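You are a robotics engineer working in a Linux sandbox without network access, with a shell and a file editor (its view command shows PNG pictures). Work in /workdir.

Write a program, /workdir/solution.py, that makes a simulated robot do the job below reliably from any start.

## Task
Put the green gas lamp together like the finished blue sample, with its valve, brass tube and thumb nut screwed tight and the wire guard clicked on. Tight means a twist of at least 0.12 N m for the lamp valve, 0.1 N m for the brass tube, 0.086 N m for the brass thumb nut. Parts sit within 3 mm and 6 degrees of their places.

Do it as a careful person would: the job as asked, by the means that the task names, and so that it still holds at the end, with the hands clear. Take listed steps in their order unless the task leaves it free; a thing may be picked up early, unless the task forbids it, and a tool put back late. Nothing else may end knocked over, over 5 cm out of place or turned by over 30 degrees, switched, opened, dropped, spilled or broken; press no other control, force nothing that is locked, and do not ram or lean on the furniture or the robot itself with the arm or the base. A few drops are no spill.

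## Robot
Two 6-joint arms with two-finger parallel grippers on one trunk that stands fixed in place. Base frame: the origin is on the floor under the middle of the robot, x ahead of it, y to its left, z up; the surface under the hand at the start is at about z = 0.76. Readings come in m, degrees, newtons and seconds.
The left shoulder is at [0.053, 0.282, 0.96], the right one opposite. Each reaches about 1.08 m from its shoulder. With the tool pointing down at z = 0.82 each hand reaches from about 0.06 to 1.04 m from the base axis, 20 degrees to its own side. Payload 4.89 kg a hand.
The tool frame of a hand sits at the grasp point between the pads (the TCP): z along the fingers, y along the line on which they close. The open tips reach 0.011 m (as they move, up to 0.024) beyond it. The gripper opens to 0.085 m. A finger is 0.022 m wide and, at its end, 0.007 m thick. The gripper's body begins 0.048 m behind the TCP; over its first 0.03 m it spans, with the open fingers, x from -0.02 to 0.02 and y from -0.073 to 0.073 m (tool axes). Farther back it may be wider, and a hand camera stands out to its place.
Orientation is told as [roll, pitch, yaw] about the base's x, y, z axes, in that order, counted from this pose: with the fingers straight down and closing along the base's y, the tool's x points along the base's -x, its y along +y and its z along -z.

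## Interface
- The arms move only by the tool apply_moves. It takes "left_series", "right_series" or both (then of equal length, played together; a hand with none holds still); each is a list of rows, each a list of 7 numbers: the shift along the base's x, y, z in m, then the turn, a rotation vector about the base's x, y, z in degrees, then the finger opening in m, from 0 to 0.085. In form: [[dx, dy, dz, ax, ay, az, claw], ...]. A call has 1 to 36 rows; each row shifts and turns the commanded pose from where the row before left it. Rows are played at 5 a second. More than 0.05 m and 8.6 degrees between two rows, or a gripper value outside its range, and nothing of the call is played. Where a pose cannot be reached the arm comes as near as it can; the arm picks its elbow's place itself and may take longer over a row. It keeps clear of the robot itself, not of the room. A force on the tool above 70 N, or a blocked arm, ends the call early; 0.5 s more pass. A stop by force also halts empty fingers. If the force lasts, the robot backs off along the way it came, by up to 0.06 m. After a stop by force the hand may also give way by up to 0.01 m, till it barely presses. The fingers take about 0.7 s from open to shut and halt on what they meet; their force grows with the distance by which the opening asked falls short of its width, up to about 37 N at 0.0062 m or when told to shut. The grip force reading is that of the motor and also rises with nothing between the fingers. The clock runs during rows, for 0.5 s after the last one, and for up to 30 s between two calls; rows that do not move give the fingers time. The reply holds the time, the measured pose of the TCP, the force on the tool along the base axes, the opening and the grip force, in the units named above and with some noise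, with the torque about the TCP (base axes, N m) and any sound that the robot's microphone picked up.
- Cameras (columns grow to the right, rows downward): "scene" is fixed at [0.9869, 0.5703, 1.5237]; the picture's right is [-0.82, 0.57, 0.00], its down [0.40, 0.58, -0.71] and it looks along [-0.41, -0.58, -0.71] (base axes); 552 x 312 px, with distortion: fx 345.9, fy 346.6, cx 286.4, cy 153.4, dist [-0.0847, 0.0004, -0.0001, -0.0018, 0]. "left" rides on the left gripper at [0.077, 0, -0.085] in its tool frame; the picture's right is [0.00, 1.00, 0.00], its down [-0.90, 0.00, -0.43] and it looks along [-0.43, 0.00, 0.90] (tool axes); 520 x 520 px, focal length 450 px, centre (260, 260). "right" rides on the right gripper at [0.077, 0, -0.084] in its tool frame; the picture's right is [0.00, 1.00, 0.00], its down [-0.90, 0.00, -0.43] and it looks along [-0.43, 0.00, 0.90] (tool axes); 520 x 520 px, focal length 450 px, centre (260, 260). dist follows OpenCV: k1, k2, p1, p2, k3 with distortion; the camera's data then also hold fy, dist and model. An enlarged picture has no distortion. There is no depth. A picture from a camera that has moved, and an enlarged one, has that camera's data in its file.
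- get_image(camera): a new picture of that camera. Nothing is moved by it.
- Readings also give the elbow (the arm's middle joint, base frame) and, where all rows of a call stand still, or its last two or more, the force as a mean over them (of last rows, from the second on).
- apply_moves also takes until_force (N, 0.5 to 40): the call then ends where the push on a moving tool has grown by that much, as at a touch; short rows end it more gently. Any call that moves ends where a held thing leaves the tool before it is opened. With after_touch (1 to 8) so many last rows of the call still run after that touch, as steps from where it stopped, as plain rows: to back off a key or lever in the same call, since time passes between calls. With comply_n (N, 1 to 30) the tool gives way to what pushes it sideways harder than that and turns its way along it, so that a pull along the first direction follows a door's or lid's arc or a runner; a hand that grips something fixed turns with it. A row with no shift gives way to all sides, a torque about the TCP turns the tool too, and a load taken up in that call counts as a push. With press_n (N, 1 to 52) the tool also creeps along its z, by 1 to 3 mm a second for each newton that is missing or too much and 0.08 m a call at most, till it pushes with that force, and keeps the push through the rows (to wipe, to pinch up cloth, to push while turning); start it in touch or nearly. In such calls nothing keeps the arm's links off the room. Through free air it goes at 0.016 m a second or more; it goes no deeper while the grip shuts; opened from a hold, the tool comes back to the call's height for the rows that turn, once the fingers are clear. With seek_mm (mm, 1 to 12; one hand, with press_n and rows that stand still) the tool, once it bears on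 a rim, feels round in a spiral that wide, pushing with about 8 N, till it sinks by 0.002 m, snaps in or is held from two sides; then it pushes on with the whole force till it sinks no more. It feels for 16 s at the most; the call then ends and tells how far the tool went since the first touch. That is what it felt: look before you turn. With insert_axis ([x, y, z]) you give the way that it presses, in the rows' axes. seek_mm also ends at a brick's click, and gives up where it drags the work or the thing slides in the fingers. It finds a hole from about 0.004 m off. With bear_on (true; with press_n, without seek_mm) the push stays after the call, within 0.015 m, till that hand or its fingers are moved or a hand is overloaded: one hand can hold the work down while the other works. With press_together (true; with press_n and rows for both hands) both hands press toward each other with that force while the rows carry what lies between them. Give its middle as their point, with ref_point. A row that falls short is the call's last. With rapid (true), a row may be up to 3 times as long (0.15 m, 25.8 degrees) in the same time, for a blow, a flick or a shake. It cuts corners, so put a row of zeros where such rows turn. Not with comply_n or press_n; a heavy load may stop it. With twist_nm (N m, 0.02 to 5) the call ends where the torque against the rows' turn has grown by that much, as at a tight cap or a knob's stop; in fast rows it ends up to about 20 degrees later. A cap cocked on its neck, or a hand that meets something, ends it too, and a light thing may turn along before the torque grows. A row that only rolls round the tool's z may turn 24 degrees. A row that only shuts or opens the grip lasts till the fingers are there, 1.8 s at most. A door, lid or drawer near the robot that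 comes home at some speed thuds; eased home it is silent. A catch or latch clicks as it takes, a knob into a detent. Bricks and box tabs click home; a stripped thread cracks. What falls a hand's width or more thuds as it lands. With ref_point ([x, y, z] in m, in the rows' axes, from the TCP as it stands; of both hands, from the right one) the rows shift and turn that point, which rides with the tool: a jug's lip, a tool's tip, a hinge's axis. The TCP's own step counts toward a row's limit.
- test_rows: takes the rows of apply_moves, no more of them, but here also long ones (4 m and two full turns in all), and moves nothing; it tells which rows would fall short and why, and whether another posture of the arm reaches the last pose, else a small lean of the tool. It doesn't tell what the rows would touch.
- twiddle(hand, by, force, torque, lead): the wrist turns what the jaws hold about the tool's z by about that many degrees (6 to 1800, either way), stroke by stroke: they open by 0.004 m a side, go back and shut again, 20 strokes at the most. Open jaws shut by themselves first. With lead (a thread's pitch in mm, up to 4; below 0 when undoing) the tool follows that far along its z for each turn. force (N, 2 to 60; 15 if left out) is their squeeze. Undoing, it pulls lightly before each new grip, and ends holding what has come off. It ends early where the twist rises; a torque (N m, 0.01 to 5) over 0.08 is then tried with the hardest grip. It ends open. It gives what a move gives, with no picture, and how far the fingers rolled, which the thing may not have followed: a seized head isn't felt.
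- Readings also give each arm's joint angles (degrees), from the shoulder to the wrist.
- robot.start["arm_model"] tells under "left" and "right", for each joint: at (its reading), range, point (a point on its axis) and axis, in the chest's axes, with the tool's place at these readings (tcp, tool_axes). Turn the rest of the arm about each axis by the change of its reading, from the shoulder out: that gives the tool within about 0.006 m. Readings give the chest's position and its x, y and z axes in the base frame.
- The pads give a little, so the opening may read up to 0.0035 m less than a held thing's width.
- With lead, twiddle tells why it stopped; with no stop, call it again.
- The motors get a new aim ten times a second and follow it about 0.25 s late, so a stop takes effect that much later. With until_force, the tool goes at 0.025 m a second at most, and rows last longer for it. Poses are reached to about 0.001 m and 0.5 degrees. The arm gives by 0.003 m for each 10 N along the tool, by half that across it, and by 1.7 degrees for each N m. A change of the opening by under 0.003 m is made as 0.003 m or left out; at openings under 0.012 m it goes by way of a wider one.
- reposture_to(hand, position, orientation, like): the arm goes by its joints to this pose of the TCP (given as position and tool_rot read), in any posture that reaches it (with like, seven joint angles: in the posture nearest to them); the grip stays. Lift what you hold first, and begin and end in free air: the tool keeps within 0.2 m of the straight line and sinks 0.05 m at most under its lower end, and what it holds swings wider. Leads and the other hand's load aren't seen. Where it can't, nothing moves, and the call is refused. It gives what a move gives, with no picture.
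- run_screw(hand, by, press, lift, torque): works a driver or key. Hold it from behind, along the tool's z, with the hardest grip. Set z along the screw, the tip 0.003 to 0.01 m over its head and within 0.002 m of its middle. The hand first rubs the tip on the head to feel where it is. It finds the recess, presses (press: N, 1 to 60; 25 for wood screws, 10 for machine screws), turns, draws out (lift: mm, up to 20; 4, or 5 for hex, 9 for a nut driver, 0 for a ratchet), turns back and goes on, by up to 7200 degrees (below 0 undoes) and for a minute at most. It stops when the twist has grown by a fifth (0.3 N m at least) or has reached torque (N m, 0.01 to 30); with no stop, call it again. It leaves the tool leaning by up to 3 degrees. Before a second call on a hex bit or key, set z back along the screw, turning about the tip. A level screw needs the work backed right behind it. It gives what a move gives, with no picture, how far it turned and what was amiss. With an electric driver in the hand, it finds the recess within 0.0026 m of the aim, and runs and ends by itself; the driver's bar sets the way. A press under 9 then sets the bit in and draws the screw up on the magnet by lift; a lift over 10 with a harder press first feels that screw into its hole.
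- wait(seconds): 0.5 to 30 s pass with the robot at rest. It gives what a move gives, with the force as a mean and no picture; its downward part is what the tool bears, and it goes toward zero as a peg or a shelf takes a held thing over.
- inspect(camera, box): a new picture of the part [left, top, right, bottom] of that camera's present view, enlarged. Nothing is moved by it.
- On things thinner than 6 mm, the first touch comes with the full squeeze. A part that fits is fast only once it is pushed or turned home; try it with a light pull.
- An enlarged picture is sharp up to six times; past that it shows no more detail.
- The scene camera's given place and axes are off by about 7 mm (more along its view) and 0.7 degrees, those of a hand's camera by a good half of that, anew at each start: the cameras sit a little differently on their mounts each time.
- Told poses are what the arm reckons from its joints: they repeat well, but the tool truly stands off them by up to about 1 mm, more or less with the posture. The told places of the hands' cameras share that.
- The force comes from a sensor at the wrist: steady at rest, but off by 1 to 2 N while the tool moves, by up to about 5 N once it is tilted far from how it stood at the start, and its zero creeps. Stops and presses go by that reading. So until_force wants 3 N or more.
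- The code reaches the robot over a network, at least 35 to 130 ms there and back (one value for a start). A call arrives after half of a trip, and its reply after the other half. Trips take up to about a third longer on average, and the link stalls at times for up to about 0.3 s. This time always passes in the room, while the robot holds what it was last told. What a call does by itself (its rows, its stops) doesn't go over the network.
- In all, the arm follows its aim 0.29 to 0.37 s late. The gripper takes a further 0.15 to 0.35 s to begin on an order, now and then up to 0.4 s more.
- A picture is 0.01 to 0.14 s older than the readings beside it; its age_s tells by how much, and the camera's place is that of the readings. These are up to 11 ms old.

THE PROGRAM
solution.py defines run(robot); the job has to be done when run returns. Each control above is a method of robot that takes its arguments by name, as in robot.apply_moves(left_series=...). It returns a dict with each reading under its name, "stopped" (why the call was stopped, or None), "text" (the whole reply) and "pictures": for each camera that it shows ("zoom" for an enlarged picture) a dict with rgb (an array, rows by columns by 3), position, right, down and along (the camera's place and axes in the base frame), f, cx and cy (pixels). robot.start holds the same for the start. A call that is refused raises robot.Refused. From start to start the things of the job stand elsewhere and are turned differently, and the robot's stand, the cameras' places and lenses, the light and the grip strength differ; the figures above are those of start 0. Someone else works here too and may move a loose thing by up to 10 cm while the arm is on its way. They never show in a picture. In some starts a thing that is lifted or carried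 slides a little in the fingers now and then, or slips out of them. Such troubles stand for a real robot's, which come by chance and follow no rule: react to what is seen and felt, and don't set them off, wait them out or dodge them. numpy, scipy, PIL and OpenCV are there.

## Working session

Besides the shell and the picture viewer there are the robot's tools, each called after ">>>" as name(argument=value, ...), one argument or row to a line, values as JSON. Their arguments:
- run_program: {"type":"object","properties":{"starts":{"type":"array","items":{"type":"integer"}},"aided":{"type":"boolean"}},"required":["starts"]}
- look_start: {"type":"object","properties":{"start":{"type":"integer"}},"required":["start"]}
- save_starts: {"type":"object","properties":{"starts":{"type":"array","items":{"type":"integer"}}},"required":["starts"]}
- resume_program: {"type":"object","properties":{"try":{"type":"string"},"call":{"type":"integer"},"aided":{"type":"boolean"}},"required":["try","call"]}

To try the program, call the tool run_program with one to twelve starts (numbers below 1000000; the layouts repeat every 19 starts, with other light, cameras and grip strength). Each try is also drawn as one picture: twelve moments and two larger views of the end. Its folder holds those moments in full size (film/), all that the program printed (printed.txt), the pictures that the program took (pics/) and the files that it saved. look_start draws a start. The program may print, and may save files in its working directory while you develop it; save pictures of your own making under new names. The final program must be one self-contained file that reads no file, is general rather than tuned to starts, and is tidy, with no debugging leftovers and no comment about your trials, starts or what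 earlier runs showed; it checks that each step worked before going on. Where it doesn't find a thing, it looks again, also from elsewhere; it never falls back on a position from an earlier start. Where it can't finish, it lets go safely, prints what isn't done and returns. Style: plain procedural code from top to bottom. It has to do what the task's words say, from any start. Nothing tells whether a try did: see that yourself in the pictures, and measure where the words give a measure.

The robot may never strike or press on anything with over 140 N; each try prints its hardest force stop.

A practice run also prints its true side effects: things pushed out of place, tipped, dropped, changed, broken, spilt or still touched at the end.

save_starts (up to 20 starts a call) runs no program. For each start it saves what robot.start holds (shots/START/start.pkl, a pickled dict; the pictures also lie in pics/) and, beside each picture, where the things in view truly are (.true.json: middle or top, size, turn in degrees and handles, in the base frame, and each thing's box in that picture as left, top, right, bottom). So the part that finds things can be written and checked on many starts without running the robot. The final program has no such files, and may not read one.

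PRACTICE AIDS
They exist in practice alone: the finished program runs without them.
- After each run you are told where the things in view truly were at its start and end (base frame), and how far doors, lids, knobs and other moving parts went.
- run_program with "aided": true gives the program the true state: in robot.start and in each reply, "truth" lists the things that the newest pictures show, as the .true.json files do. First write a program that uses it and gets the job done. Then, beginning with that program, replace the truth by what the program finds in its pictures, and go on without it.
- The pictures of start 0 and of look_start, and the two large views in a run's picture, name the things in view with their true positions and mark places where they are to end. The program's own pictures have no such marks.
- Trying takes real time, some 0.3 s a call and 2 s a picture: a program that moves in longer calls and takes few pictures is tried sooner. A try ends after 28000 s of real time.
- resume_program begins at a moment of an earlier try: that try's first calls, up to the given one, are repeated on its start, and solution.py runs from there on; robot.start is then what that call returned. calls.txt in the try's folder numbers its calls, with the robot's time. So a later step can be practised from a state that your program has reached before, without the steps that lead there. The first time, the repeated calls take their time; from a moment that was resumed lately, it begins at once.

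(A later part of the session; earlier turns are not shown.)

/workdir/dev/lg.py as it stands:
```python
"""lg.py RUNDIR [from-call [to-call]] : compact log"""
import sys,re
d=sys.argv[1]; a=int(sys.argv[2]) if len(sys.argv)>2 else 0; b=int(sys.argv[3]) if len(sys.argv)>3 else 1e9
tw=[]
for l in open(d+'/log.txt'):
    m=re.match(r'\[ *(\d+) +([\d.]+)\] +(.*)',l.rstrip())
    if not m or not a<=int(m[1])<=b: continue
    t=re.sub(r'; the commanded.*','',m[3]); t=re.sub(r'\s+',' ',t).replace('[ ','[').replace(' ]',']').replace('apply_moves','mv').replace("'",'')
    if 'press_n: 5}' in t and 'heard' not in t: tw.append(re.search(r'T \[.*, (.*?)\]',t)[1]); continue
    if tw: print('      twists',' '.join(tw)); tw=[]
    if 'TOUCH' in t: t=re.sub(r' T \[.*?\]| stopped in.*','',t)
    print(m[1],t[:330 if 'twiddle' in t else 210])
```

>>> run_program(
  starts=[38,39,44,46,47,50,52,55,56,41],
  aided=true,
)

```text
start 38: the program ran to its end; ended at 1195 s after 463 calls; force stops 0; side effects: none; picture: runs/034_start38/film.png
truly, at the start (base frame, m): green gas cartridge middle [0.842, 0.012, 0.811], turned 178.0 degrees; glass holder middle [0.653, 0.234, 0.767], turned -90.0 degrees; clay burner middle [0.632, -0.292, 0.77], turned -97.0 degrees; gas mantle middle [0.704, -0.155, 0.776], turned -31.0 degrees; lamp glass middle [0.764, 0.315, 0.799], turned -119.0 degrees; green lamp hood middle [0.665, -0.021, 0.771], turned -115.0 degrees; lamp valve middle [0.748, -0.246, 0.774], turned -83.0 degrees; brass tube middle [0.679, -0.218, 0.768], turned 172.0 degrees; wire guard middle [0.677, 0.117, 0.786], turned 82.0 degrees; brass thumb nut middle [0.751, -0.129, 0.766], turned 2.0 degrees; finished blue gas lamp middle [0.86, -0.19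, 0.887], turned -90.0 degrees
truly, at the end (base frame, m): green gas cartridge middle [0.749, 0.002, 0.811], turned 176.0 degrees; glass holder middle [0.75, 0.017, 0.898], turned -111.0 degrees; clay burner middle [0.749, 0.017, 0.93], turned -137.0 degrees; gas mantle middle [0.75, 0.017, 0.946], turned -82.0 degrees; lamp glass middle [0.75, 0.017, 0.932], turned -73.0 degrees; green lamp hood middle [0.75, 0.017, 0.991], turned 141.0 degrees; lamp valve middle [0.746, 0.012, 0.878], turned -33.0 degrees; brass tube middle [0.75, 0.017, 0.911], turned -45.0 degrees; wire guard middle [0.75, 0.017, 0.95], turned -121.0 degrees; brass thumb nut middle [0.75, 0.017, 1.008], turned -7.0 degrees
truly, parts that move: dial turns from 0 (shut) to 355 (open) degrees: 0 at the start, 0 to 0 on the way, 0 at the end
The lamp is put together.

start 39: the program ran to its end; ended at 1306 s after 508 calls; force stops 0; side effects: none; picture: runs/034_start39/film.png
truly, at the start (base frame, m): green gas cartridge middle [0.927, -0.041, 0.811], turned 11.0 degrees; glass holder middle [0.95, 0.222, 0.767], turned 66.0 degrees; clay burner middle [0.742, -0.208, 0.77], turned 72.0 degrees; gas mantle middle [0.737, -0.055, 0.776], turned -141.0 degrees; lamp glass middle [0.77, 0.211, 0.799], turned -23.0 degrees; green lamp hood middle [0.774, 0.089, 0.771], turned -176.0 degrees; lamp valve middle [0.78, -0.282, 0.774], turned 59.0 degrees; brass tube middle [0.715, 0.007, 0.768], turned 132.0 degrees; wire guard middle [0.746, 0.327, 0.786], turned 138.0 degrees; brass thumb nut middle [0.655, 0.022, 0.766], turned -6.0 degrees; finished blue gas lamp middle [0.91, -0.24, 0.887], turned -90.0 degrees
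truly, at the end (base frame, m): green gas cartridge middle [0.729, -0.036, 0.811], turned 5.0 degrees; glass holder middle [0.73, -0.052, 0.898], turned 90.0 degrees; gas mantle middle [0.73, -0.05, 0.946], turned -150.0 degrees; lamp glass middle [0.73, -0.052, 0.932], turned 66.0 degrees; green lamp hood middle [0.73, -0.052, 0.991], turned -102.0 degrees; lamp valve middle [0.725, -0.056, 0.878], turned -47.0 degrees; wire guard middle [0.73, -0.052, 0.95], turned 117.0 degrees; brass thumb nut middle [0.73, -0.052, 1.008], turned -80.0 degrees
truly, parts that move: dial turns from 0 (shut) to 355 (open) degrees: 0 at the start, 0 to 0 on the way, 0 at the end; table candle drawer slides from 0 (shut) to 160 (open) mm: 0 at the start, 0 to 0 on the way, 0 at the end
The lamp is put together.

start 44: the program ran to its end; ended at 1238 s after 499 calls; force stops 0; side effects: none; picture: runs/034_start44/film.png
truly, at the start (base frame, m): green gas cartridge middle [0.868, -0.043, 0.811], turned -18.0 degrees; glass holder middle [0.689, 0.109, 0.767], turned 41.0 degrees; clay burner middle [0.806, -0.249, 0.77], turned 43.0 degrees; gas mantle middle [0.679, -0.04, 0.776], turned 135.0 degrees; lamp glass middle [0.676, 0.235, 0.799], turned 170.0 degrees; green lamp hood middle [0.914, 0.131, 0.771], turned -174.0 degrees; lamp valve middle [0.773, -0.187, 0.774], turned -63.0 degrees; brass tube middle [0.871, -0.187, 0.768], turned -48.0 degrees; wire guard middle [0.781, 0.266, 0.786], turned 138.0 degrees; brass thumb nut middle [0.7, -0.138, 0.766], turned 179.0 degrees; finished blue gas lamp middle [0.91, -0.34, 0.887], turned -90.0 degrees
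truly, at the end (base frame, m): green gas cartridge middle [0.756, -0.005, 0.811], turned -18.0 degrees; glass holder middle [0.751, -0.019, 0.898], turned 81.0 degrees; clay burner middle [0.751, -0.02, 0.93], turned 79.0 degrees; gas mantle middle [0.751, -0.02, 0.946], turned 121.0 degrees; lamp glass middle [0.751, -0.02, 0.932], turned -130.0 degrees; green lamp hood middle [0.751, -0.02, 0.991], turned -99.0 degrees; lamp valve middle [0.748, -0.025, 0.878], turned -23.0 degrees; brass tube middle [0.751, -0.019, 0.911], turned -41.0 degrees; wire guard middle [0.751, -0.019, 0.95], turned -121.0 degrees; brass thumb nut middle [0.751, -0.019, 1.008], turned 139.0 degrees
truly, parts that move: dial turns from 0 (shut) to 355 (open) degrees: 0 at the start, 0 to 0 on the way, 0 at the end
Setback: the nut only came to a twist of 0.03 N m.
The lamp is put together.

start 46: the program ran to its end; ended at 1302 s after 493 calls; force stops 0; side effects: none; picture: runs/034_start46/film.png
truly, at the start (base frame, m): green gas cartridge middle [0.81, -0.06, 0.811], turned 46.0 degrees; glass holder middle [0.698, 0.186, 0.767], turned 85.0 degrees; clay burner middle [0.651, -0.137, 0.77], turned -29.0 degrees; gas mantle middle [0.81, -0.22, 0.776], turned 69.0 degrees; lamp glass middle [0.818, 0.098, 0.799], turned 156.0 degrees; green lamp hood middle [0.957, 0.124, 0.771], turned 165.0 degrees; lamp valve middle [0.749, -0.238, 0.774], turned -47.0 degrees; brass tube middle [0.758, -0.329, 0.768], turned -78.0 degrees; wire guard middle [0.786, 0.219, 0.786], turned 88.0 degrees; brass thumb nut middle [0.712, -0.362, 0.766], turned 28.0 degrees; finished blue gas lamp middle [0.91, -0.34, 0.887], turned -90.0 degrees
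truly, at the end (base frame, m): green gas cartridge middle [0.743, -0.005, 0.811], turned 25.0 degrees; glass holder middle [0.749, -0.019, 0.898], turned 121.0 degrees; lamp glass middle [0.749, -0.019, 0.932], turned -123.0 degrees; green lamp hood middle [0.75, -0.019, 0.991], turned -129.0 degrees; lamp valve middle [0.743, -0.021, 0.878], turned -64.0 degrees; wire guard middle [0.749, -0.019, 0.95], turned -128.0 degrees; brass thumb nut middle [0.749, -0.019, 1.008], turned -10.0 degrees
truly, parts that move: dial turns from 0 (shut) to 355 (open) degrees: 0 at the start, 0 to 0 on the way, 0 at the end
Setback: the valve only came to a twist of 0.05 N m.
The lamp is put together.

start 47: the program ran to its end; ended at 1344 s after 515 calls; force stops 0; side effects: none; picture: runs/034_start47/film.png
truly, at the start (base frame, m): green gas cartridge middle [0.868, 0.035, 0.811], turned 175.0 degrees; glass holder middle [0.782, 0.327, 0.767], turned -62.0 degrees; clay burner middle [0.864, -0.116, 0.77], turned 103.0 degrees; gas mantle middle [0.644, -0.178, 0.776], turned -162.0 degrees; lamp glass middle [0.68, 0.278, 0.799], turned 16.0 degrees; green lamp hood middle [0.847, 0.212, 0.771], turned -73.0 degrees; lamp valve middle [0.715, -0.258, 0.774], turned 136.0 degrees; brass tube middle [0.739, -0.156, 0.768], turned -117.0 degrees; wire guard middle [0.701, -0.052, 0.786], turned -134.0 degrees; brass thumb nut middle [0.686, -0.331, 0.766], turned -178.0 degrees; dial middle [0.92, 0.37, 0.808], turned to 0.0 degrees (shut 0.0, open 355.0); kitchen timer middle [0.92, 0.37, 0.777], turned -110.0 degrees; finished blue gas lamp middle [0.86, -0.24, 0.887], turned -90.0 degrees
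truly, at the end (base frame, m): green gas cartridge middle [0.757, -0.015, 0.811], turned 170.0 degrees; glass holder middle [0.76, 0.0, 0.898], turned -70.0 degrees; lamp glass middle [0.76, -0.001, 0.932], turned 78.0 degrees; green lamp hood middle [0.76, 0.0, 0.991], turned -11.0 degrees; wire guard middle [0.76, 0.0, 0.95], turned 105.0 degrees; brass thumb nut middle [0.76, 0.0, 1.008], turned 156.0 degrees
truly, parts that move: dial turns from 0 (shut) to 355 (open) degrees: 0 at the start, 0 to 0 on the way, 0 at the end; table spoon drawer slides from 0 (shut) to 160 (open) mm: 0 at the start, 0 to 0 on the way, 0 at the end
Setback: the left camera's pictures of the holder don't agree.
The lamp is put together.

start 50: the program ran to its end; ended at 1422 s after 520 calls; force stops 0; side effects: none; picture: runs/034_start50/film.png
truly, at the start (base frame, m): green gas cartridge middle [0.715, -0.04, 0.811], turned 84.0 degrees; glass holder middle [0.662, 0.252, 0.767], turned 45.0 degrees; clay burner middle [0.653, -0.378, 0.77], turned 53.0 degrees; gas mantle middle [0.829, -0.048, 0.776], turned -119.0 degrees; lamp glass middle [0.84, 0.123, 0.799], turned 19.0 degrees; green lamp hood middle [0.672, 0.136, 0.771], turned -77.0 degrees; lamp valve middle [0.721, -0.3, 0.774], turned 145.0 degrees; brass tube middle [0.656, -0.191, 0.768], turned 126.0 degrees; wire guard middle [0.805, 0.263, 0.786], turned 60.0 degrees; brass thumb nut middle [0.721, -0.191, 0.766], turned -53.0 degrees; finished blue gas lamp middle [0.86, -0.29, 0.887], turned -90.0 degrees
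truly, at the end (base frame, m): green gas cartridge middle [0.715, -0.04, 0.811], turned 84.0 degrees; glass holder middle [0.73, -0.042, 0.898], turned 19.0 degrees; clay burner middle [0.73, -0.042, 0.93], turned 78.0 degrees; gas mantle middle [0.73, -0.042, 0.946], turned 21.0 degrees; lamp glass middle [0.73, -0.042, 0.932], turned 81.0 degrees; green lamp hood middle [0.73, -0.042, 0.991], turned -19.0 degrees; lamp valve middle [0.728, -0.048, 0.878], turned -15.0 degrees; brass tube middle [0.73, -0.042, 0.911], turned -116.0 degrees; wire guard middle [0.73, -0.042, 0.95], turned -125.0 degrees; brass thumb nut middle [0.73, -0.042, 1.008], turned -169.0 degrees
truly, parts that move: dial turns from 0 (shut) to 355 (open) degrees: 0 at the start, 0 to 0 on the way, 0 at the end
Setback: the fingers met something on their way to the valve.
Setback: the tube has slipped out of the fingers.
Setback: the burner isn't between the fingers.
The lamp is put together.

start 52: the program ran to its end; ended at 1198 s after 483 calls; force stops 0; side effects: none; picture: runs/034_start52/film.png
truly, at the start (base frame, m): green gas cartridge middle [0.667, 0.036, 0.811], turned 18.0 degrees; glass holder middle [0.905, 0.045, 0.767], turned 87.0 degrees; clay burner middle [0.682, -0.123, 0.77], turned -13.0 degrees; gas mantle middle [0.818, 0.042, 0.776], turned -116.0 degrees; lamp glass middle [0.675, 0.196, 0.799], turned -106.0 degrees; green lamp hood middle [0.838, 0.157, 0.771], turned -88.0 degrees; lamp valve middle [0.831, -0.06, 0.774], turned -37.0 degrees; brass tube middle [0.69, -0.216, 0.768], turned 76.0 degrees; wire guard middle [0.692, 0.31, 0.786], turned -166.0 degrees; brass thumb nut middle [0.659, -0.283, 0.766], turned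 9.0 degrees; finished blue gas lamp middle [0.86, -0.24, 0.887], turned -90.0 degrees
truly, at the end (base frame, m): green gas cartridge middle [0.672, 0.035, 0.811], turned 7.0 degrees; glass holder middle [0.674, 0.02, 0.898], turned 54.0 degrees; clay burner middle [0.674, 0.02, 0.93], turned 2.0 degrees; gas mantle middle [0.674, 0.021, 0.946], turned -123.0 degrees; lamp glass middle [0.674, 0.02, 0.932], turned -114.0 degrees; green lamp hood middle [0.674, 0.021, 0.991], turned -90.0 degrees; lamp valve middle [0.672, 0.014, 0.878], turned -16.0 degrees; brass tube middle [0.674, 0.02, 0.911], turned -140.0 degrees; wire guard middle [0.674, 0.02, 0.95], turned 8.0 degrees; brass thumb nut middle [0.674, 0.02, 1.008], turned -80.0 degrees
truly, parts that move: dial turns from 0 (shut) to 355 (open) degrees: 0 at the start, 0 to 0 on the way, 0 at the end
Setback: the valve only came to a twist of 0.03 N m.
The lamp is put together.

start 55: the program ran to its end; ended at 1260 s after 476 calls; force stops 0; side effects: none; picture: runs/034_start55/film.png
truly, at the start (base frame, m): green gas cartridge middle [0.873, -0.02, 0.811], turned -63.0 degrees; glass holder middle [0.654, 0.144, 0.767], turned -3.0 degrees; clay burner middle [0.647, 0.001, 0.77], turned -77.0 degrees; gas mantle middle [0.633, 0.05, 0.776], turned 165.0 degrees; lamp glass middle [0.711, -0.024, 0.799], turned -20.0 degrees; green lamp hood middle [0.776, 0.154, 0.771], turned 179.0 degrees; lamp valve middle [0.723, -0.14, 0.774], turned 33.0 degrees; brass tube middle [0.648, -0.119, 0.768], turned 97.0 degrees; wire guard middle [0.74, 0.297, 0.786], turned -67.0 degrees; brass thumb nut middle [0.669, -0.278, 0.766], turned -99.0 degrees; finished blue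 gas lamp middle [0.86, -0.24, 0.887], turned -90.0 degrees; dial middle [0.92, 0.37, 0.808], turned to 0.0 degrees (shut 0.0, open 355.0); kitchen timer middle [0.92, 0.37, 0.777], turned -110.0 degrees
truly, at the end (base frame, m): green gas cartridge middle [0.772, 0.006, 0.811], turned -64.0 degrees; glass holder middle [0.759, 0.0, 0.898], turned 36.0 degrees; clay burner middle [0.759, 0.0, 0.93], turned 5.0 degrees; gas mantle middle [0.759, -0.001, 0.946], turned 79.0 degrees; lamp glass middle [0.759, 0.0, 0.932], turned 64.0 degrees; green lamp hood middle [0.759, 0.0, 0.991], turned -103.0 degrees; lamp valve middle [0.763, 0.005, 0.878], turned 144.0 degrees; brass tube middle [0.759, 0.0, 0.911], turned 153.0 degrees; wire guard middle [0.759, 0.0, 0.95], turned -126.0 degrees; brass thumb nut middle [0.759, 0.0, 1.008], turned -124.0 degrees
truly, parts that move: dial turns from 0 (shut) to 355 (open) degrees: 0 at the start, 0 to 0 on the way, 0 at the end
The lamp is put together.

start 56: the program ran to its end; ended at 1787 s after 674 calls; force stops 0; side effects: none; picture: runs/034_start56/film.png
truly, at the start (base frame, m): green gas cartridge middle [0.927, -0.165, 0.811], turned -95.0 degrees; glass holder middle [0.866, 0.201, 0.767], turned 13.0 degrees; clay burner middle [0.838, -0.388, 0.77], turned 109.0 degrees; gas mantle middle [0.716, -0.291, 0.776], turned 51.0 degrees; lamp glass middle [0.728, -0.009, 0.799], turned -98.0 degrees; green lamp hood middle [0.951, 0.067, 0.771], turned 37.0 degrees; lamp valve middle [0.8, -0.212, 0.774], turned -111.0 degrees; brass tube middle [0.769, -0.097, 0.768], turned 54.0 degrees; wire guard middle [0.84, 0.009, 0.786], turned -8.0 degrees; brass thumb nut middle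 [0.777, -0.332, 0.766], turned 30.0 degrees
truly, at the end (base frame, m): green gas cartridge middle [0.776, -0.002, 0.811], turned -97.0 degrees; glass holder middle [0.761, 0.0, 0.898], turned 40.0 degrees; gas mantle middle [0.761, -0.001, 0.946], turned -2.0 degrees; lamp glass middle [0.761, 0.0, 0.932], turned -48.0 degrees; green lamp hood middle [0.761, 0.0, 0.991], turned 80.0 degrees; lamp valve middle [0.757, -0.006, 0.878], turned -36.0 degrees; wire guard middle [0.761, 0.0, 0.95], turned 103.0 degrees; brass thumb nut middle [0.761, 0.0, 1.008], turned 12.0 degrees
truly, parts that move: dial turns from 0 (shut) to 355 (open) degrees: 0 at the start, 0 to 0 on the way, 0 at the end
Setback: the tube has slipped out of the fingers.
Setback: the valve only came to a twist of 0.04 N m.
Setback: the valve only came to a twist of 0.05 N m.
Setback: the valve only came to a twist of 0.10 N m.
Setback: the hood has slipped out of the fingers.
Setback: the nut only came to a twist of 0.04 N m.
The lamp is put together.

start 41: the program ran to its end; ended at 1284 s after 482 calls; force stops 0; side effects: none; picture: runs/034_start41/film.png
truly, at the start (base frame, m): green gas cartridge middle [0.792, -0.06, 0.811], turned 159.0 degrees; glass holder middle [0.67, 0.163, 0.767], turned -29.0 degrees; clay burner middle [0.755, -0.237, 0.77], turned 39.0 degrees; gas mantle middle [0.637, -0.162, 0.776], turned 150.0 degrees; lamp glass middle [0.765, 0.173, 0.799], turned 0.0 degrees; green lamp hood middle [0.895, 0.137, 0.771], turned -110.0 degrees; lamp valve middle [0.694, -0.397, 0.774], turned -97.0 degrees; brass tube middle [0.661, -0.262, 0.768], turned 119.0 degrees; wire guard middle [0.755, 0.291, 0.786], turned -119.0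 degrees; brass thumb nut middle [0.624, -0.084, 0.766], turned 153.0 degrees; finished blue gas lamp middle [0.86, -0.29, 0.887], turned -90.0 degrees; dial middle [0.92, 0.32, 0.808], turned to 0.0 degrees (shut 0.0, open 355.0); kitchen timer middle [0.92, 0.32, 0.777], turned -110.0 degrees
truly, at the end (base frame, m): green gas cartridge middle [0.743, -0.034, 0.811], turned 158.0 degrees; glass holder middle [0.748, -0.02, 0.898], turned 14.0 degrees; gas mantle middle [0.75, -0.021, 0.946], turned 153.0 degrees; lamp glass middle [0.748, -0.02, 0.932], turned 72.0 degrees; green lamp hood middle [0.749, -0.02, 0.991], turned -37.0 degrees; lamp valve middle [0.746, -0.026, 0.878], turned -21.0 degrees; brass tube middle [0.749, -0.02, 0.911], turned -18.0 degrees; wire guard middle [0.748, -0.02, 0.95], turned -122.0 degrees; brass thumb nut middle [0.748, -0.02, 1.008], turned 110.0 degrees
truly, parts that move: dial turns from 0 (shut) to 355 (open) degrees: 0 at the start, 0 to 0 on the way, 0 at the end
Setback: the valve doesn't show in its place on the lamp.
The lamp is put together.
```

```bash
cd /workdir; for s in 38 39 44 46 47 50 52 55 56 41; do echo "== $s"; python3 dev/lg.py runs/034_start$s | grep -E "twists|tighten|PRINT|END" | cut -c1-200; done
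```

```text
== 38
      twists 0.02
175 tighten valve cartridge 178.0 valve -127.0
      twists 0.12 0.17 0.21
209 tighten -> cartridge 176.0 valve -33.0
      twists 0.01
261 tighten tube cartridge 176.0 valve -33.0 holder -110.0 tube -137.0
      twists 0.15
293 tighten -> cartridge 176.0 valve -33.0 holder -110.0 tube -45.0
      twists 0.0
411 tighten nut cartridge 176.0 valve -33.0 holder -110.0 tube -45.0 burner -137.0 mantle -88.0 glass -72.0 guard -120.0 hood 143.0 nut 40.0
      twists 0.15
461 tighten -> cartridge 176.0 valve -33.0 holder -111.0 tube -45.0 burner -137.0 mantle -82.0 glass -73.0 guard -121.0 hood 141.0 nut -7.0
463 PRINT The lamp is put together.
463 END real 1691
== 39
      twists 0.03
205 tighten valve cartridge 11.0 valve -135.0
      twists 0.14 0.16 0.2
236 tighten -> cartridge 8.0 valve -42.0
      twists 0.01
287 tighten tube cartridge 8.0 valve -42.0 holder 96.0 tube 165.0
      twists 0.11 0.12 0.15
321 tighten -> cartridge 7.0 valve -45.0 holder 93.0 tube -106.0
      twists 0.02
455 tighten nut cartridge 7.0 valve -45.0 holder 93.0 tube -106.0 burner 92.0 mantle -148.0 glass 69.0 guard 120.0 hood -99.0 nut -30.0
      twists 0.13 0.16
506 tighten -> cartridge 5.0 valve -47.0 holder 90.0 tube -108.0 burner 89.0 mantle -150.0 glass 66.0 guard 117.0 hood -102.0 nut -80.0
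508 PRINT The lamp is put together.
508 END real 1769
== 44
      twists 0.02
154 tighten valve cartridge -18.0 valve -115.0
      twists 0.12 0.17 0.21
185 tighten -> cartridge -18.0 valve -19.0
      twists 0.02
253 tighten tube cartridge -18.0 valve -19.0 holder 86.0 tube -128.0
      twists 0.14 0.17
283 tighten -> cartridge -18.0 valve -23.0 holder 82.0 tube -41.0
      twists 0.02
416 tighten nut cartridge -18.0 valve -23.0 holder 82.0 tube -41.0 burner 79.0 mantle 121.0 glass -130.0 guard -121.0 hood -99.0 nut -176.0
      twists 0.02 0.01 0.01 0.01 0.02 0.02 0.01 0.0 0.01 0.01 0.0
469 PRINT Setback: the nut only came to a twist of 0.03 N m.
481 tighten nut cartridge -18.0 valve -23.0 holder 82.0 tube -41.0 burner 79.0 mantle 122.0 glass -130.0 guard -121.0 hood -99.0 nut 1.0
      twists 0.16
497 tighten -> cartridge -18.0 valve -23.0 holder 81.0 tube -41.0 burner 79.0 mantle 121.0 glass -130.0 guard -121.0 hood -99.0 nut 139.0
499 PRINT The lamp is put together.
499 END real 1833
== 46
      twists 0.06
137 tighten valve cartridge 49.0 valve -130.0
      twists -0.01 0.05 0.04 0.06 -0.01 0.03 0.05 0.03 0.05 -0.02 0.05
165 PRINT Setback: the valve only came to a twist of 0.05 N m.
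176 tighten valve cartridge 49.0 valve -138.0
      twists 0.12 0.15 0.18 0.23
209 tighten -> cartridge 25.0 valve -60.0
      twists 0.06
261 tighten tube cartridge 25.0 valve -60.0 holder 130.0 tube 130.0
      twists 0.1 0.14 0.2
292 tighten -> cartridge 25.0 valve -60.0 holder 130.0 tube -139.0
      twists 0.04
439 tighten nut cartridge 25.0 valve -60.0 holder 130.0 tube -137.0 burner -23.0 mantle 89.0 glass -114.0 guard -120.0 hood -120.0 nut 48.0
      twists 0.1 0.17 0.16 0.23
491 tighten -> cartridge 25.0 valve -64.0 holder 121.0 tube -143.0 burner -30.0 mantle 83.0 glass -123.0 guard -128.0 hood -129.0 nut -10.0
493 PRINT The lamp is put together.
493 END real 1884
== 47
79 PRINT Setback: the left cameras pictures of the holder dont agree.
      twists 0.02
214 tighten valve cartridge 175.0 valve 55.0
      twists 0.11 0.14 0.18
245 tighten -> cartridge 170.0 valve 147.0
      twists -0.01
298 tighten tube cartridge 170.0 valve 147.0 holder -62.0 tube 179.0
      twists 0.07 0.13 0.13 0.16
330 tighten -> cartridge 170.0 valve 140.0 holder -69.0 tube -96.0
      twists 0.0
463 tighten nut cartridge 170.0 valve 140.0 holder -70.0 tube -96.0 burner 94.0 mantle 132.0 glass 79.0 guard 105.0 hood -10.0 nut -147.0
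      twists 0.07 0.13
513 tighten -> cartridge 170.0 valve 140.0 holder -70.0 tube -96.0 burner 94.0 mantle 132.0 glass 78.0 guard 105.0 hood -11.0 nut 156.0
515 PRINT The lamp is put together.
515 END real 1847
== 50
128 PRINT Setback: the fingers met something on their way to the valve.
      twists 0.04
177 tighten valve cartridge 85.0 valve -105.0
      twists 0.13 0.15 0.21
208 tighten -> cartridge 84.0 valve -10.0
236 PRINT Setback: the tube has slipped out of the fingers.
      twists 0.03
283 tighten tube cartridge 84.0 valve -10.0 holder 25.0 tube 157.0
      twists 0.11 0.14 0.17
314 tighten -> cartridge 84.0 valve -12.0 holder 23.0 tube -113.0
321 PRINT Setback: the burner isnt between the fingers.
      twists 0.0
468 tighten nut cartridge 84.0 valve -12.0 holder 23.0 tube -113.0 burner 78.0 mantle -34.0 glass 84.0 guard -121.0 hood -17.0 nut -118.0
      twists 0.1 0.13
518 tighten -> cartridge 84.0 valve -15.0 holder 19.0 tube -116.0 burner 78.0 mantle 21.0 glass 81.0 guard -125.0 hood -19.0 nut -169.0
520 PRINT The lamp is put together.
520 END real 1952
== 52
      twists 0.04
125 tighten valve cartridge 18.0 valve -95.0
      twists 0.02 0.02 0.02 0.02 0.02 0.02 0.02 0.03 0.02 0.02 0.03
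166 PRINT Setback: the valve only came to a twist of 0.03 N m.
177 tighten valve cartridge 13.0 valve 118.0
      twists 0.12 0.16 0.21
194 tighten -> cartridge 13.0 valve -4.0
      twists 0.01
262 tighten tube cartridge 13.0 valve -4.0 holder 67.0 tube 140.0
      twists 0.14 0.16
295 tighten -> cartridge 7.0 valve -15.0 holder 56.0 tube -138.0
      twists 0.01
428 tighten nut cartridge 7.0 valve -15.0 holder 56.0 tube -138.0 burner 4.0 mantle -121.0 glass -111.0 guard 10.0 hood -87.0 nut -30.0
      twists 0.09 0.11 0.15 0.24
481 tighten -> cartridge 7.0 valve -16.0 holder 54.0 tube -140.0 burner 2.0 mantle -123.0 glass -114.0 guard 8.0 hood -90.0 nut -80.0
483 PRINT The lamp is put together.
483 END real 1750
== 55
      twists 0.04
172 tighten valve cartridge -63.0 valve 55.0
      twists 0.17 0.19 0.25
203 tighten -> cartridge -64.0 valve 149.0
      twists 0.04
257 tighten tube cartridge -64.0 valve 149.0 holder 42.0 tube 65.0
      twists 0.14 0.19
287 tighten -> cartridge -64.0 valve 149.0 holder 42.0 tube 158.0
      twists 0.07
423 tighten nut cartridge -64.0 valve 149.0 holder 42.0 tube 158.0 burner 10.0 mantle 84.0 glass 70.0 guard -120.0 hood -97.0 nut -71.0
      twists 0.19 0.21 0.24
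474 tighten -> cartridge -64.0 valve 144.0 holder 36.0 tube 153.0 burner 5.0 mantle 79.0 glass 64.0 guard -126.0 hood -103.0 nut -124.0
476 PRINT The lamp is put together.
476 END real 1752
== 56
115 PRINT Setback: the tube has slipped out of the fingers.
      twists 0.05
194 tighten valve cartridge -95.0 valve -125.0
      twists 0.04 0.04 0.05 0.05 0.06 0.03 0.07 0.04 0.06 0.05 0.05
222 PRINT Setback: the valve only came to a twist of 0.04 N m.
234 tighten valve cartridge -95.0 valve 141.0
      twists 0.06 0.06 0.05 0.04 0.02 0.03 0.01 0.05 0.03 0.04 0.05
259 PRINT Setback: the valve only came to a twist of 0.05 N m.
270 tighten valve cartridge -96.0 valve -20.0
      twists 0.06 0.05 0.06 0.05 0.07 0.04 0.07 0.05 0.08 0.12 0.14
301 PRINT Setback: the valve only came to a twist of 0.10 N m.
312 tighten valve cartridge -96.0 valve -19.0
      twists 0.19 0.2 0.23
328 tighten -> cartridge -96.0 valve -33.0
      twists 0.05
397 tighten tube cartridge -96.0 valve -33.0 holder 43.0 tube 62.0
      twists 0.14 0.17 0.21
428 tighten -> cartridge -96.0 valve -33.0 holder 43.0 tube 154.0
520 PRINT Setback: the hood has slipped out of the fingers.
      twists 0.08
586 tighten nut cartridge -96.0 valve -34.0 holder 43.0 tube 154.0 burner 84.0 mantle 1.0 glass -60.0 guard 106.0 hood 83.0 nut 59.0
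      twists 0.05 0.07 0.08 0.07 0.05 0.07 0.06 0.08 0.07 0.07 0.06
629 PRINT Setback: the nut only came to a twist of 0.04 N m.
641 tighten nut cartridge -96.0 valve -34.0 holder 42.0 tube 153.0 burner 83.0 mantle 0.0 glass -46.0 guard 106.0 hood 83.0 nut -55.0
      twists 0.09 0.11 0.13
672 tighten -> cartridge -97.0 valve -36.0 holder 40.0 tube 151.0 burner 81.0 mantle -2.0 glass -48.0 guard 103.0 hood 80.0 nut 12.0
674 PRINT The lamp is put together.
674 END real 2405
== 41
      twists 0.03
137 tighten valve cartridge 159.0 valve -116.0
      twists 0.01 0.02 0.01 0.01 0.01 0.02 0.0 0.02 0.02 0.01 0.01
160 PRINT Setback: the valve doesnt show in its place on the lamp.
171 tighten valve cartridge 159.0 valve -179.0
      twists 0.14 0.18 0.21
212 tighten -> cartridge 158.0 valve -20.0
      twists 0.01
265 tighten tube cartridge 158.0 valve -20.0 holder 16.0 tube -110.0
      twists 0.14
294 tighten -> cartridge 158.0 valve -20.0 holder 16.0 tube -17.0
      twists 0.0
428 tighten nut cartridge 158.0 valve -20.0 holder 16.0 tube -17.0 burner 75.0 mantle 155.0 glass 75.0 guard -120.0 hood -35.0 nut 159.0
      twists 0.11 0.07 0.1 0.12
480 tighten -> cartridge 158.0 valve -21.0 holder 14.0 tube -18.0 burner 73.0 mantle 153.0 glass 72.0 guard -122.0 hood -37.0 nut 110.0
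482 PRINT The lamp is put together.
482 END real 1839
```

```bash
cd /workdir && python3 dev/lg.py runs/034_start46 125 210 | cut -c1-260; echo; python3 dev/lg.py runs/034_start52 120 196 | cut -c1-260
```

```text
126 pick -> True w 31.9
129 o030 measure nipple [0.7492 -0.0185 0.7598] d [0.1 0.3 -0.2] [-0. -0. -0.] m 0.96 0.96 0.09 cpu 0.2
130 o031 check_hold valve True m [0.68 0.67 0.68 0.68 0.68] moved [0.1 -0. 0.1] rot [0. -0.3 0.1] held [0.5 -0. 34.] fit [0.7851 0.0235 0.878] true [0.78, 0.018, 0.9] tilt 0
132 mv r {until_force: 4} [0.7497, -0.0181, 0.8942] yaw 49.9 F [0.9, 0.4, 0.3] w 0.0319
132 feel True left [0.17 0.09 7.45]
      twists 0.06
134 mv r {press_n: 1} [0.7497, -0.0193, 0.8937] yaw -39.9 F [0.7, 0.9, 0.2] T [-0.17, 0.08, 0.0] w 0.0319
137 o032 shows_at neck True [0.7493 -0.0188 0.8604] d [-0.1 -0.2 -0.1] [-0. -0. -0.] m 0.78 0.78 0.78 0.33 cpu 0.3
137 tighten valve cartridge 49.0 valve -130.0
139 o033 measure neck [0.7492 -0.0187 0.86] d [-0.1 -0.2 -0.5] [0. -0. -0.] m 0.74 0.29 0.32 cpu 0.3
141 feel False left [-0.48 0.21 0.2]
145 mv r {twist_nm: 0.06} [0.7491, -0.0188, 0.911] yaw -79.9 F [1.9, -1.9, -0.5] T [-0.11, 0.04, 0.02] w 0.0316
150 mv r {twist_nm: 0.06} [0.749, -0.0189, 0.9115] yaw 126.4 F [0.9, -0.1, 0.5] T [-0.11, 0.07, 0.01] w 0.0316 stopped in row 10 (right hand): the torque grew by the amount asked
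      twists -0.01 0.05 0.04 0.06 -0.01 0.03 0.05 0.03 0.05 -0.02 0.05
162 mv r {press_n: 1} [0.749, -0.0188, 0.9113] yaw 71.8 F [1.2, 0.5, 0.3] T [-0.1, 0.13, 0.05] w 0.0316
165 o034 shows_at neck True [0.7492 -0.0188 0.8586] d [-0. -0.2 2.6] [0. -0. 0.] m 0.73 0.79 0.79 0.79 cpu 0.3
165 PRINT Setback: the valve only came to a twist of 0.05 N m.
165 empty_hands
176 table [0.635 1.155 -0.66 0.345] sample [893 -338] | cartridge [749 -19] | valve [749 -19] err 7 | hood [955 123] err 2 | holder [698 184] err 2 | mantle [811 -220] err 1 | nut [712 -363] err 1 | tube [758 -328]
176 tighten valve cartridge 49.0 valve -138.0
179 o035 measure neck [0.7481 -0.0192 0.8574] d [-1.4 -0.5 1.4] [-0. 0. 0.] m 0.57 0.29 0.29 cpu 0.3
181 feel False left [0.19 0.07 -0.6]
185 mv l {twist_nm: 0.06} [0.7479, -0.0195, 0.905] yaw 50.5 F [-4.2, -1.0, 0.1] T [0.09, -0.11, 0.04] w 0.0316
186 mv l {twist_nm: 0.06} [0.7479, -0.0193, 0.9046] yaw -39.4 F [-0.5, -0.3, -2.7] T [0.03, -0.09, 0.03] w 0.0316
187 mv l {twist_nm: 0.06} [0.7483, -0.0188, 0.9045] yaw -129.6 F [-1.2, 0.1, -3.1] T [0.06, -0.06, 0.02] w 0.0316
188 mv l {twist_nm: 0.06} [0.7486, -0.0188, 0.9046] yaw -130.1 F [-0.6, 0.1, -2.9] T [0.07, -0.13, 0.04] w 0.0316
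193 mv l {twist_nm: 0.06} [0.7484, -0.0188, 0.906] yaw 50.5 F [-0.4, 0.2, -0.7] T [-0.01, -0.07, 0.04] w 0.0316
194 mv l {twist_nm: 0.06} [0.7484, -0.0186, 0.9056] yaw -39.6 F [-0.2, -0.4, 0.4] T [0.07, -0.04, 0.03] w 0.0316
195 mv l {twist_nm: 0.06} [0.7485, -0.0185, 0.9053] yaw -129.3 F [1.0, -0.4, -0.1] T [0.08, 0.01, 0.04] w 0.0316
196 mv l {twist_nm: 0.06} [0.7486, -0.0185, 0.9053] yaw -129.7 F [0.4, -0.3, 0.0] T [0.07, 0.02, 0.03] w 0.0316
201 mv l {twist_nm: 0.06} [0.7485, -0.0185, 0.9054] yaw 57.4 F [0.1, 0.0, 0.0] T [0.02, 0.0, -0.07] w 0.0316 stopped in row 34 (left hand): the torque grew by the amount asked
      twists 0.12 0.15 0.18 0.23
206 mv l {press_n: 1} [0.7486, -0.0185, 0.9054] yaw 38.3 F [-0.2, -0.7, 0.3] T [0.09, -0.07, 0.21] w 0.0316
209 o036 shows_at neck True [0.748 -0.0188 0.8569] d [-0.1 0.4 0.9] [0. -0. -0.] m 0.82 0.81 0.40 0.40 cpu 0.3
209 tighten -> cartridge 25.0 valve -60.0
209 STEP 16 mount (holder,) real 830
209 put_on holder
209 pick left holder [0.698 0.184 0.76] tilt 0 head 0 lean 0

120 mv r {until_force: 4} [0.6718, 0.021, 0.8934] yaw 69.9 F [0.2, 0.2, 0.3] w 0.0317
120 feel True left [0.33 -0.19 7.37]
      twists 0.04
122 mv r {press_n: 1} [0.6717, 0.021, 0.8931] yaw -19.6 F [0.1, 0.2, 0.2] T [-0.04, 0.0, -0.01] w 0.0317
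125 o029 shows_at neck True [0.6714 0.0209 0.86] d [-0.3 -0.3 -0.5] [0. -0. -0.] m 0.80 0.80 0.78 0.45 cpu 0.3
125 tighten valve cartridge 18.0 valve -95.0
127 o030 measure neck [0.6717 0.0209 0.8599] d [0. -0.4 -0.6] [0. -0. 0.] m 0.74 0.36 0.39 cpu 0.3
129 feel False left [-0.07 0.71 -0.1]
133 mv r {twist_nm: 0.06} [0.6716, 0.0208, 0.9103] yaw -74.3 F [-1.0, -0.2, 0.0] T [-0.17, 0.07, -0.01] w 0.0317
134 mv r {twist_nm: 0.06} [0.6718, 0.0208, 0.9107] yaw -79.8 F [-0.2, 0.1, -1.1] T [-0.01, -0.02, 0.01] w 0.0317
139 mv r {twist_nm: 0.06} [0.6723, 0.0205, 0.9099] yaw -74.4 F [2.0, -1.1, 1.1] T [-0.04, -0.01, 0.04] w 0.0317
140 mv r {twist_nm: 0.06} [0.6722, 0.0205, 0.9099] yaw -79.9 F [1.9, -1.6, 0.6] T [-0.02, -0.05, 0.03] w 0.0317
145 mv r {twist_nm: 0.06} [0.6717, 0.0207, 0.909] yaw -74.5 F [1.3, 1.0, 0.7] T [-0.21, 0.18, 0.01] w 0.0317
146 mv r {twist_nm: 0.06} [0.6717, 0.0207, 0.909] yaw -80.0 F [1.4, 1.0, 0.2] T [-0.23, 0.15, 0.03] w 0.0317
151 mv r {twist_nm: 0.06} [0.6719, 0.0209, 0.9089] yaw -173.8 F [0.2, 0.4, 0.7] T [-0.07, -0.02, -0.03] w 0.0317 stopped in row 3 (right hand): the torque grew by the amount asked
      twists 0.02 0.02 0.02 0.02 0.02 0.02 0.02 0.03 0.02 0.02 0.03
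163 mv r {press_n: 1} [0.6719, 0.0207, 0.9087] yaw 131.2 F [-0.3, 0.3, 0.1] T [-0.05, -0.08, 0.0] w 0.0317
166 o031 shows_at neck True [0.6719 0.0206 0.8569] d [0.1 -0.1 0.9] [-0. -0. -0.] m 0.72 0.70 0.72 0.49 cpu 0.3
166 PRINT Setback: the valve only came to a twist of 0.03 N m.
166 empty_hands
177 table [0.59 1.155 -0.66 0.445] sample [844 -240] | cartridge [673 21] | valve [673 21] err 6 | hood [839 157] err 2 | holder [906 44] err 1 | mantle [819 42] err 1 | tube [689 -217] L err 2 | nut [658 -283] err
177 tighten valve cartridge 13.0 valve 118.0
180 o032 measure neck [0.6729 0.0211 0.8566] d [-0.1 0.3 0.6] [-0. 0. 0.] m 0.71 0.22 0.22 cpu 0.2
182 feel False left [-0.13 -0.33 -0.5]
186 mv l {twist_nm: 0.06} [0.6733, 0.0205, 0.9059] yaw 50.6 F [1.0, -0.7, -0.2] T [0.05, 0.07, 0.02] w 0.032
187 mv l {twist_nm: 0.06} [0.6732, 0.0206, 0.9058] yaw 31.7 F [0.3, -0.5, 0.4] T [0.02, -0.01, -0.12] w 0.032 stopped in row 9 (left hand): the torque grew by the amount asked
      twists 0.12 0.16 0.21
191 mv l {press_n: 1} [0.6731, 0.0207, 0.9057] yaw 17.5 F [0.8, -0.6, 0.6] T [0.06, 0.1, 0.21] w 0.032
194 o033 shows_at neck True [0.6732 0.0209 0.8571] d [0.1 -0.2 1.1] [-0. -0. 0.] m 0.79 0.79 0.78 0.41 cpu 0.3
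194 tighten -> cartridge 13.0 valve -4.0
194 STEP 16 mount (holder,) real 752
194 put_on holder
194 pick left holder [0.906 0.044 0.76] tilt 0 head 0 lean 10
```

```bash
cd /workdir && grep -n "twist_nm" runs/034_start46/log.txt | head -20 | cut -c1-500; echo; sed -n 135,175p runs/034_start46/calls.txt | cut -c1-300
```

```text
88:[145  382.3]      apply_moves r {'twist_nm': 0.06} [0.7491, -0.0188, 0.911] yaw -79.9 F [1.9, -1.9, -0.5] T [-0.11, 0.04, 0.02] w 0.0316 
89:[150  400.1]      apply_moves r {'twist_nm': 0.06} [0.749, -0.0189, 0.9115] yaw 126.4 F [0.9, -0.1, 0.5] T [-0.11, 0.07, 0.01] w 0.0316 stopped in row 10 (right hand): the torque grew by the amount asked; the commanded pose is now the measured one
109:[185  486.4]      apply_moves l {'twist_nm': 0.06} [0.7479, -0.0195, 0.905] yaw 50.5 F [-4.2, -1.0, 0.1] T [0.09, -0.11, 0.04] w 0.0316 
110:[186  498.4]      apply_moves l {'twist_nm': 0.06} [0.7479, -0.0193, 0.9046] yaw -39.4 F [-0.5, -0.3, -2.7] T [0.03, -0.09, 0.03] w 0.0316 
111:[187  507.3]      apply_moves l {'twist_nm': 0.06} [0.7483, -0.0188, 0.9045] yaw -129.6 F [-1.2, 0.1, -3.1] T [0.06, -0.06, 0.02] w 0.0316 
112:[188  515.2]      apply_moves l {'twist_nm': 0.06} [0.7486, -0.0188, 0.9046] yaw -130.1 F [-0.6, 0.1, -2.9] T [0.07, -0.13, 0.04] w 0.0316 
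113:[193  525.0]      apply_moves l {'twist_nm': 0.06} [0.7484, -0.0188, 0.906] yaw 50.5 F [-0.4, 0.2, -0.7] T [-0.01, -0.07, 0.04] w 0.0316 
114:[194  537.3]      apply_moves l {'twist_nm': 0.06} [0.7484, -0.0186, 0.9056] yaw -39.6 F [-0.2, -0.4, 0.4] T [0.07, -0.04, 0.03] w 0.0316 
115:[195  545.3]      apply_moves l {'twist_nm': 0.06} [0.7485, -0.0185, 0.9053] yaw -129.3 F [1.0, -0.4, -0.1] T [0.08, 0.01, 0.04] w 0.0316 
116:[196  553.2]      apply_moves l {'twist_nm': 0.06} [0.7486, -0.0185, 0.9053] yaw -129.7 F [0.4, -0.3, 0.0] T [0.07, 0.02, 0.03] w 0.0316 
117:[201  562.3]      apply_moves l {'twist_nm': 0.06} [0.7485, -0.0185, 0.9054] yaw 57.4 F [0.1, 0.0, 0.0] T [0.02, 0.0, -0.07] w 0.0316 stopped in row 34 (left hand): the torque grew by the amount asked; the commanded pose is now the measured one
164:[269  716.7]      apply_moves r {'twist_nm': 0.06} [0.7493, -0.0186, 0.9328] yaw -79.9 F [-0.2, 0.0, -0.4] T [-0.06, 0.02, 0.02] w 0.0168 
165:[274  736.2]      apply_moves r {'twist_nm': 0.06} [0.7494, -0.0185, 0.9333] yaw -79.8 F [0.6, 3.0, 0.2] T [-0.04, 0.15, 0.02] w 0.0168 
166:[279  752.4]      apply_moves r {'twist_nm': 0.06} [0.7493, -0.0185, 0.9321] yaw -79.6 F [1.4, 0.6, -0.3] T [-0.12, 0.18, 0.05] w 0.0168 
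167:[284  771.6]      apply_moves r {'twist_nm': 0.06} [0.7492, -0.0182, 0.9317] yaw 20.8 F [-1.8, -1.4, 1.8] T [-0.11, 0.18, 0.04] w 0.0168 
168:[285  782.8]      apply_moves r {'twist_nm': 0.06} [0.7491, -0.0182, 0.9314] yaw -24.4 F [1.0, 0.4, 0.6] T [-0.11, 0.09, -0.06] w 0.0168 stopped in row 20 (right hand): the torque grew by the amount asked; the commanded pose is now the measured one
279:[447 1146.4]      apply_moves r {'twist_nm': 0.06} [0.75, -0.0185, 1.0331] yaw -79.9 F [0.6, -0.5, -0.1] T [-0.24, 0.01, 0.04] w 0.0221 
280:[452 1162.9]      apply_moves r {'twist_nm': 0.06} [0.7498, -0.0185, 1.0328] yaw -79.6 F [0.4, 0.6, 0.1] T [-0.09, 0.0, 0.04] w 0.0216 
281:[457 1180.9]      apply_moves r {'twist_nm': 0.06} [0.7501, -0.0188, 1.0323] yaw -79.8 F [0.1, 0.6, 0.3] T [-0.14, 0.01, 0.04] w 0.0221 
282:[462 1196.8]      apply_moves r {'twist_nm': 0.06} [0.75, -0.0186, 1.0312] yaw -80.0 F [0.0, 0.5, -0.2] T [-0.12, -0.04, 0.04] w 0.0216 

135 364.2 s apply_moves
136 366.4 s apply_moves
137 366.5 s inspect
138 370.9 s apply_moves
139 370.9 s inspect
140 373.4 s apply_moves
141 376.3 s apply_moves
142 378.7 s apply_moves
143 380.1 s apply_moves
144 382.3 s apply_moves
145 392.6 s apply_moves
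146 394.0 s apply_moves
147 397.2 s apply_moves
148 398.5 s apply_moves
149 400.1 s apply_moves
150 404.2 s apply_moves
151 406.0 s apply_moves
152 407.7 s apply_moves
153 409.5 s apply_moves
154 411.3 s apply_moves
155 413.0 s apply_moves
156 414.8 s apply_moves
157 416.5 s apply_moves
158 418.3 s apply_moves
159 420.1 s apply_moves
160 421.8 s apply_moves
161 423.6 s apply_moves
162 425.1 s apply_moves
163 426.5 s apply_moves
164 428.7 s apply_moves
165 428.8 s inspect
166 430.4 s apply_moves
167 432.8 s apply_moves
168 436.6 s apply_moves
169 436.7 s get_image
170 440.1 s apply_moves
171 440.1 s get_image
172 443.5 s apply_moves
173 447.7 s apply_moves
174 447.8 s get_image
175 451.2 s apply_moves
```

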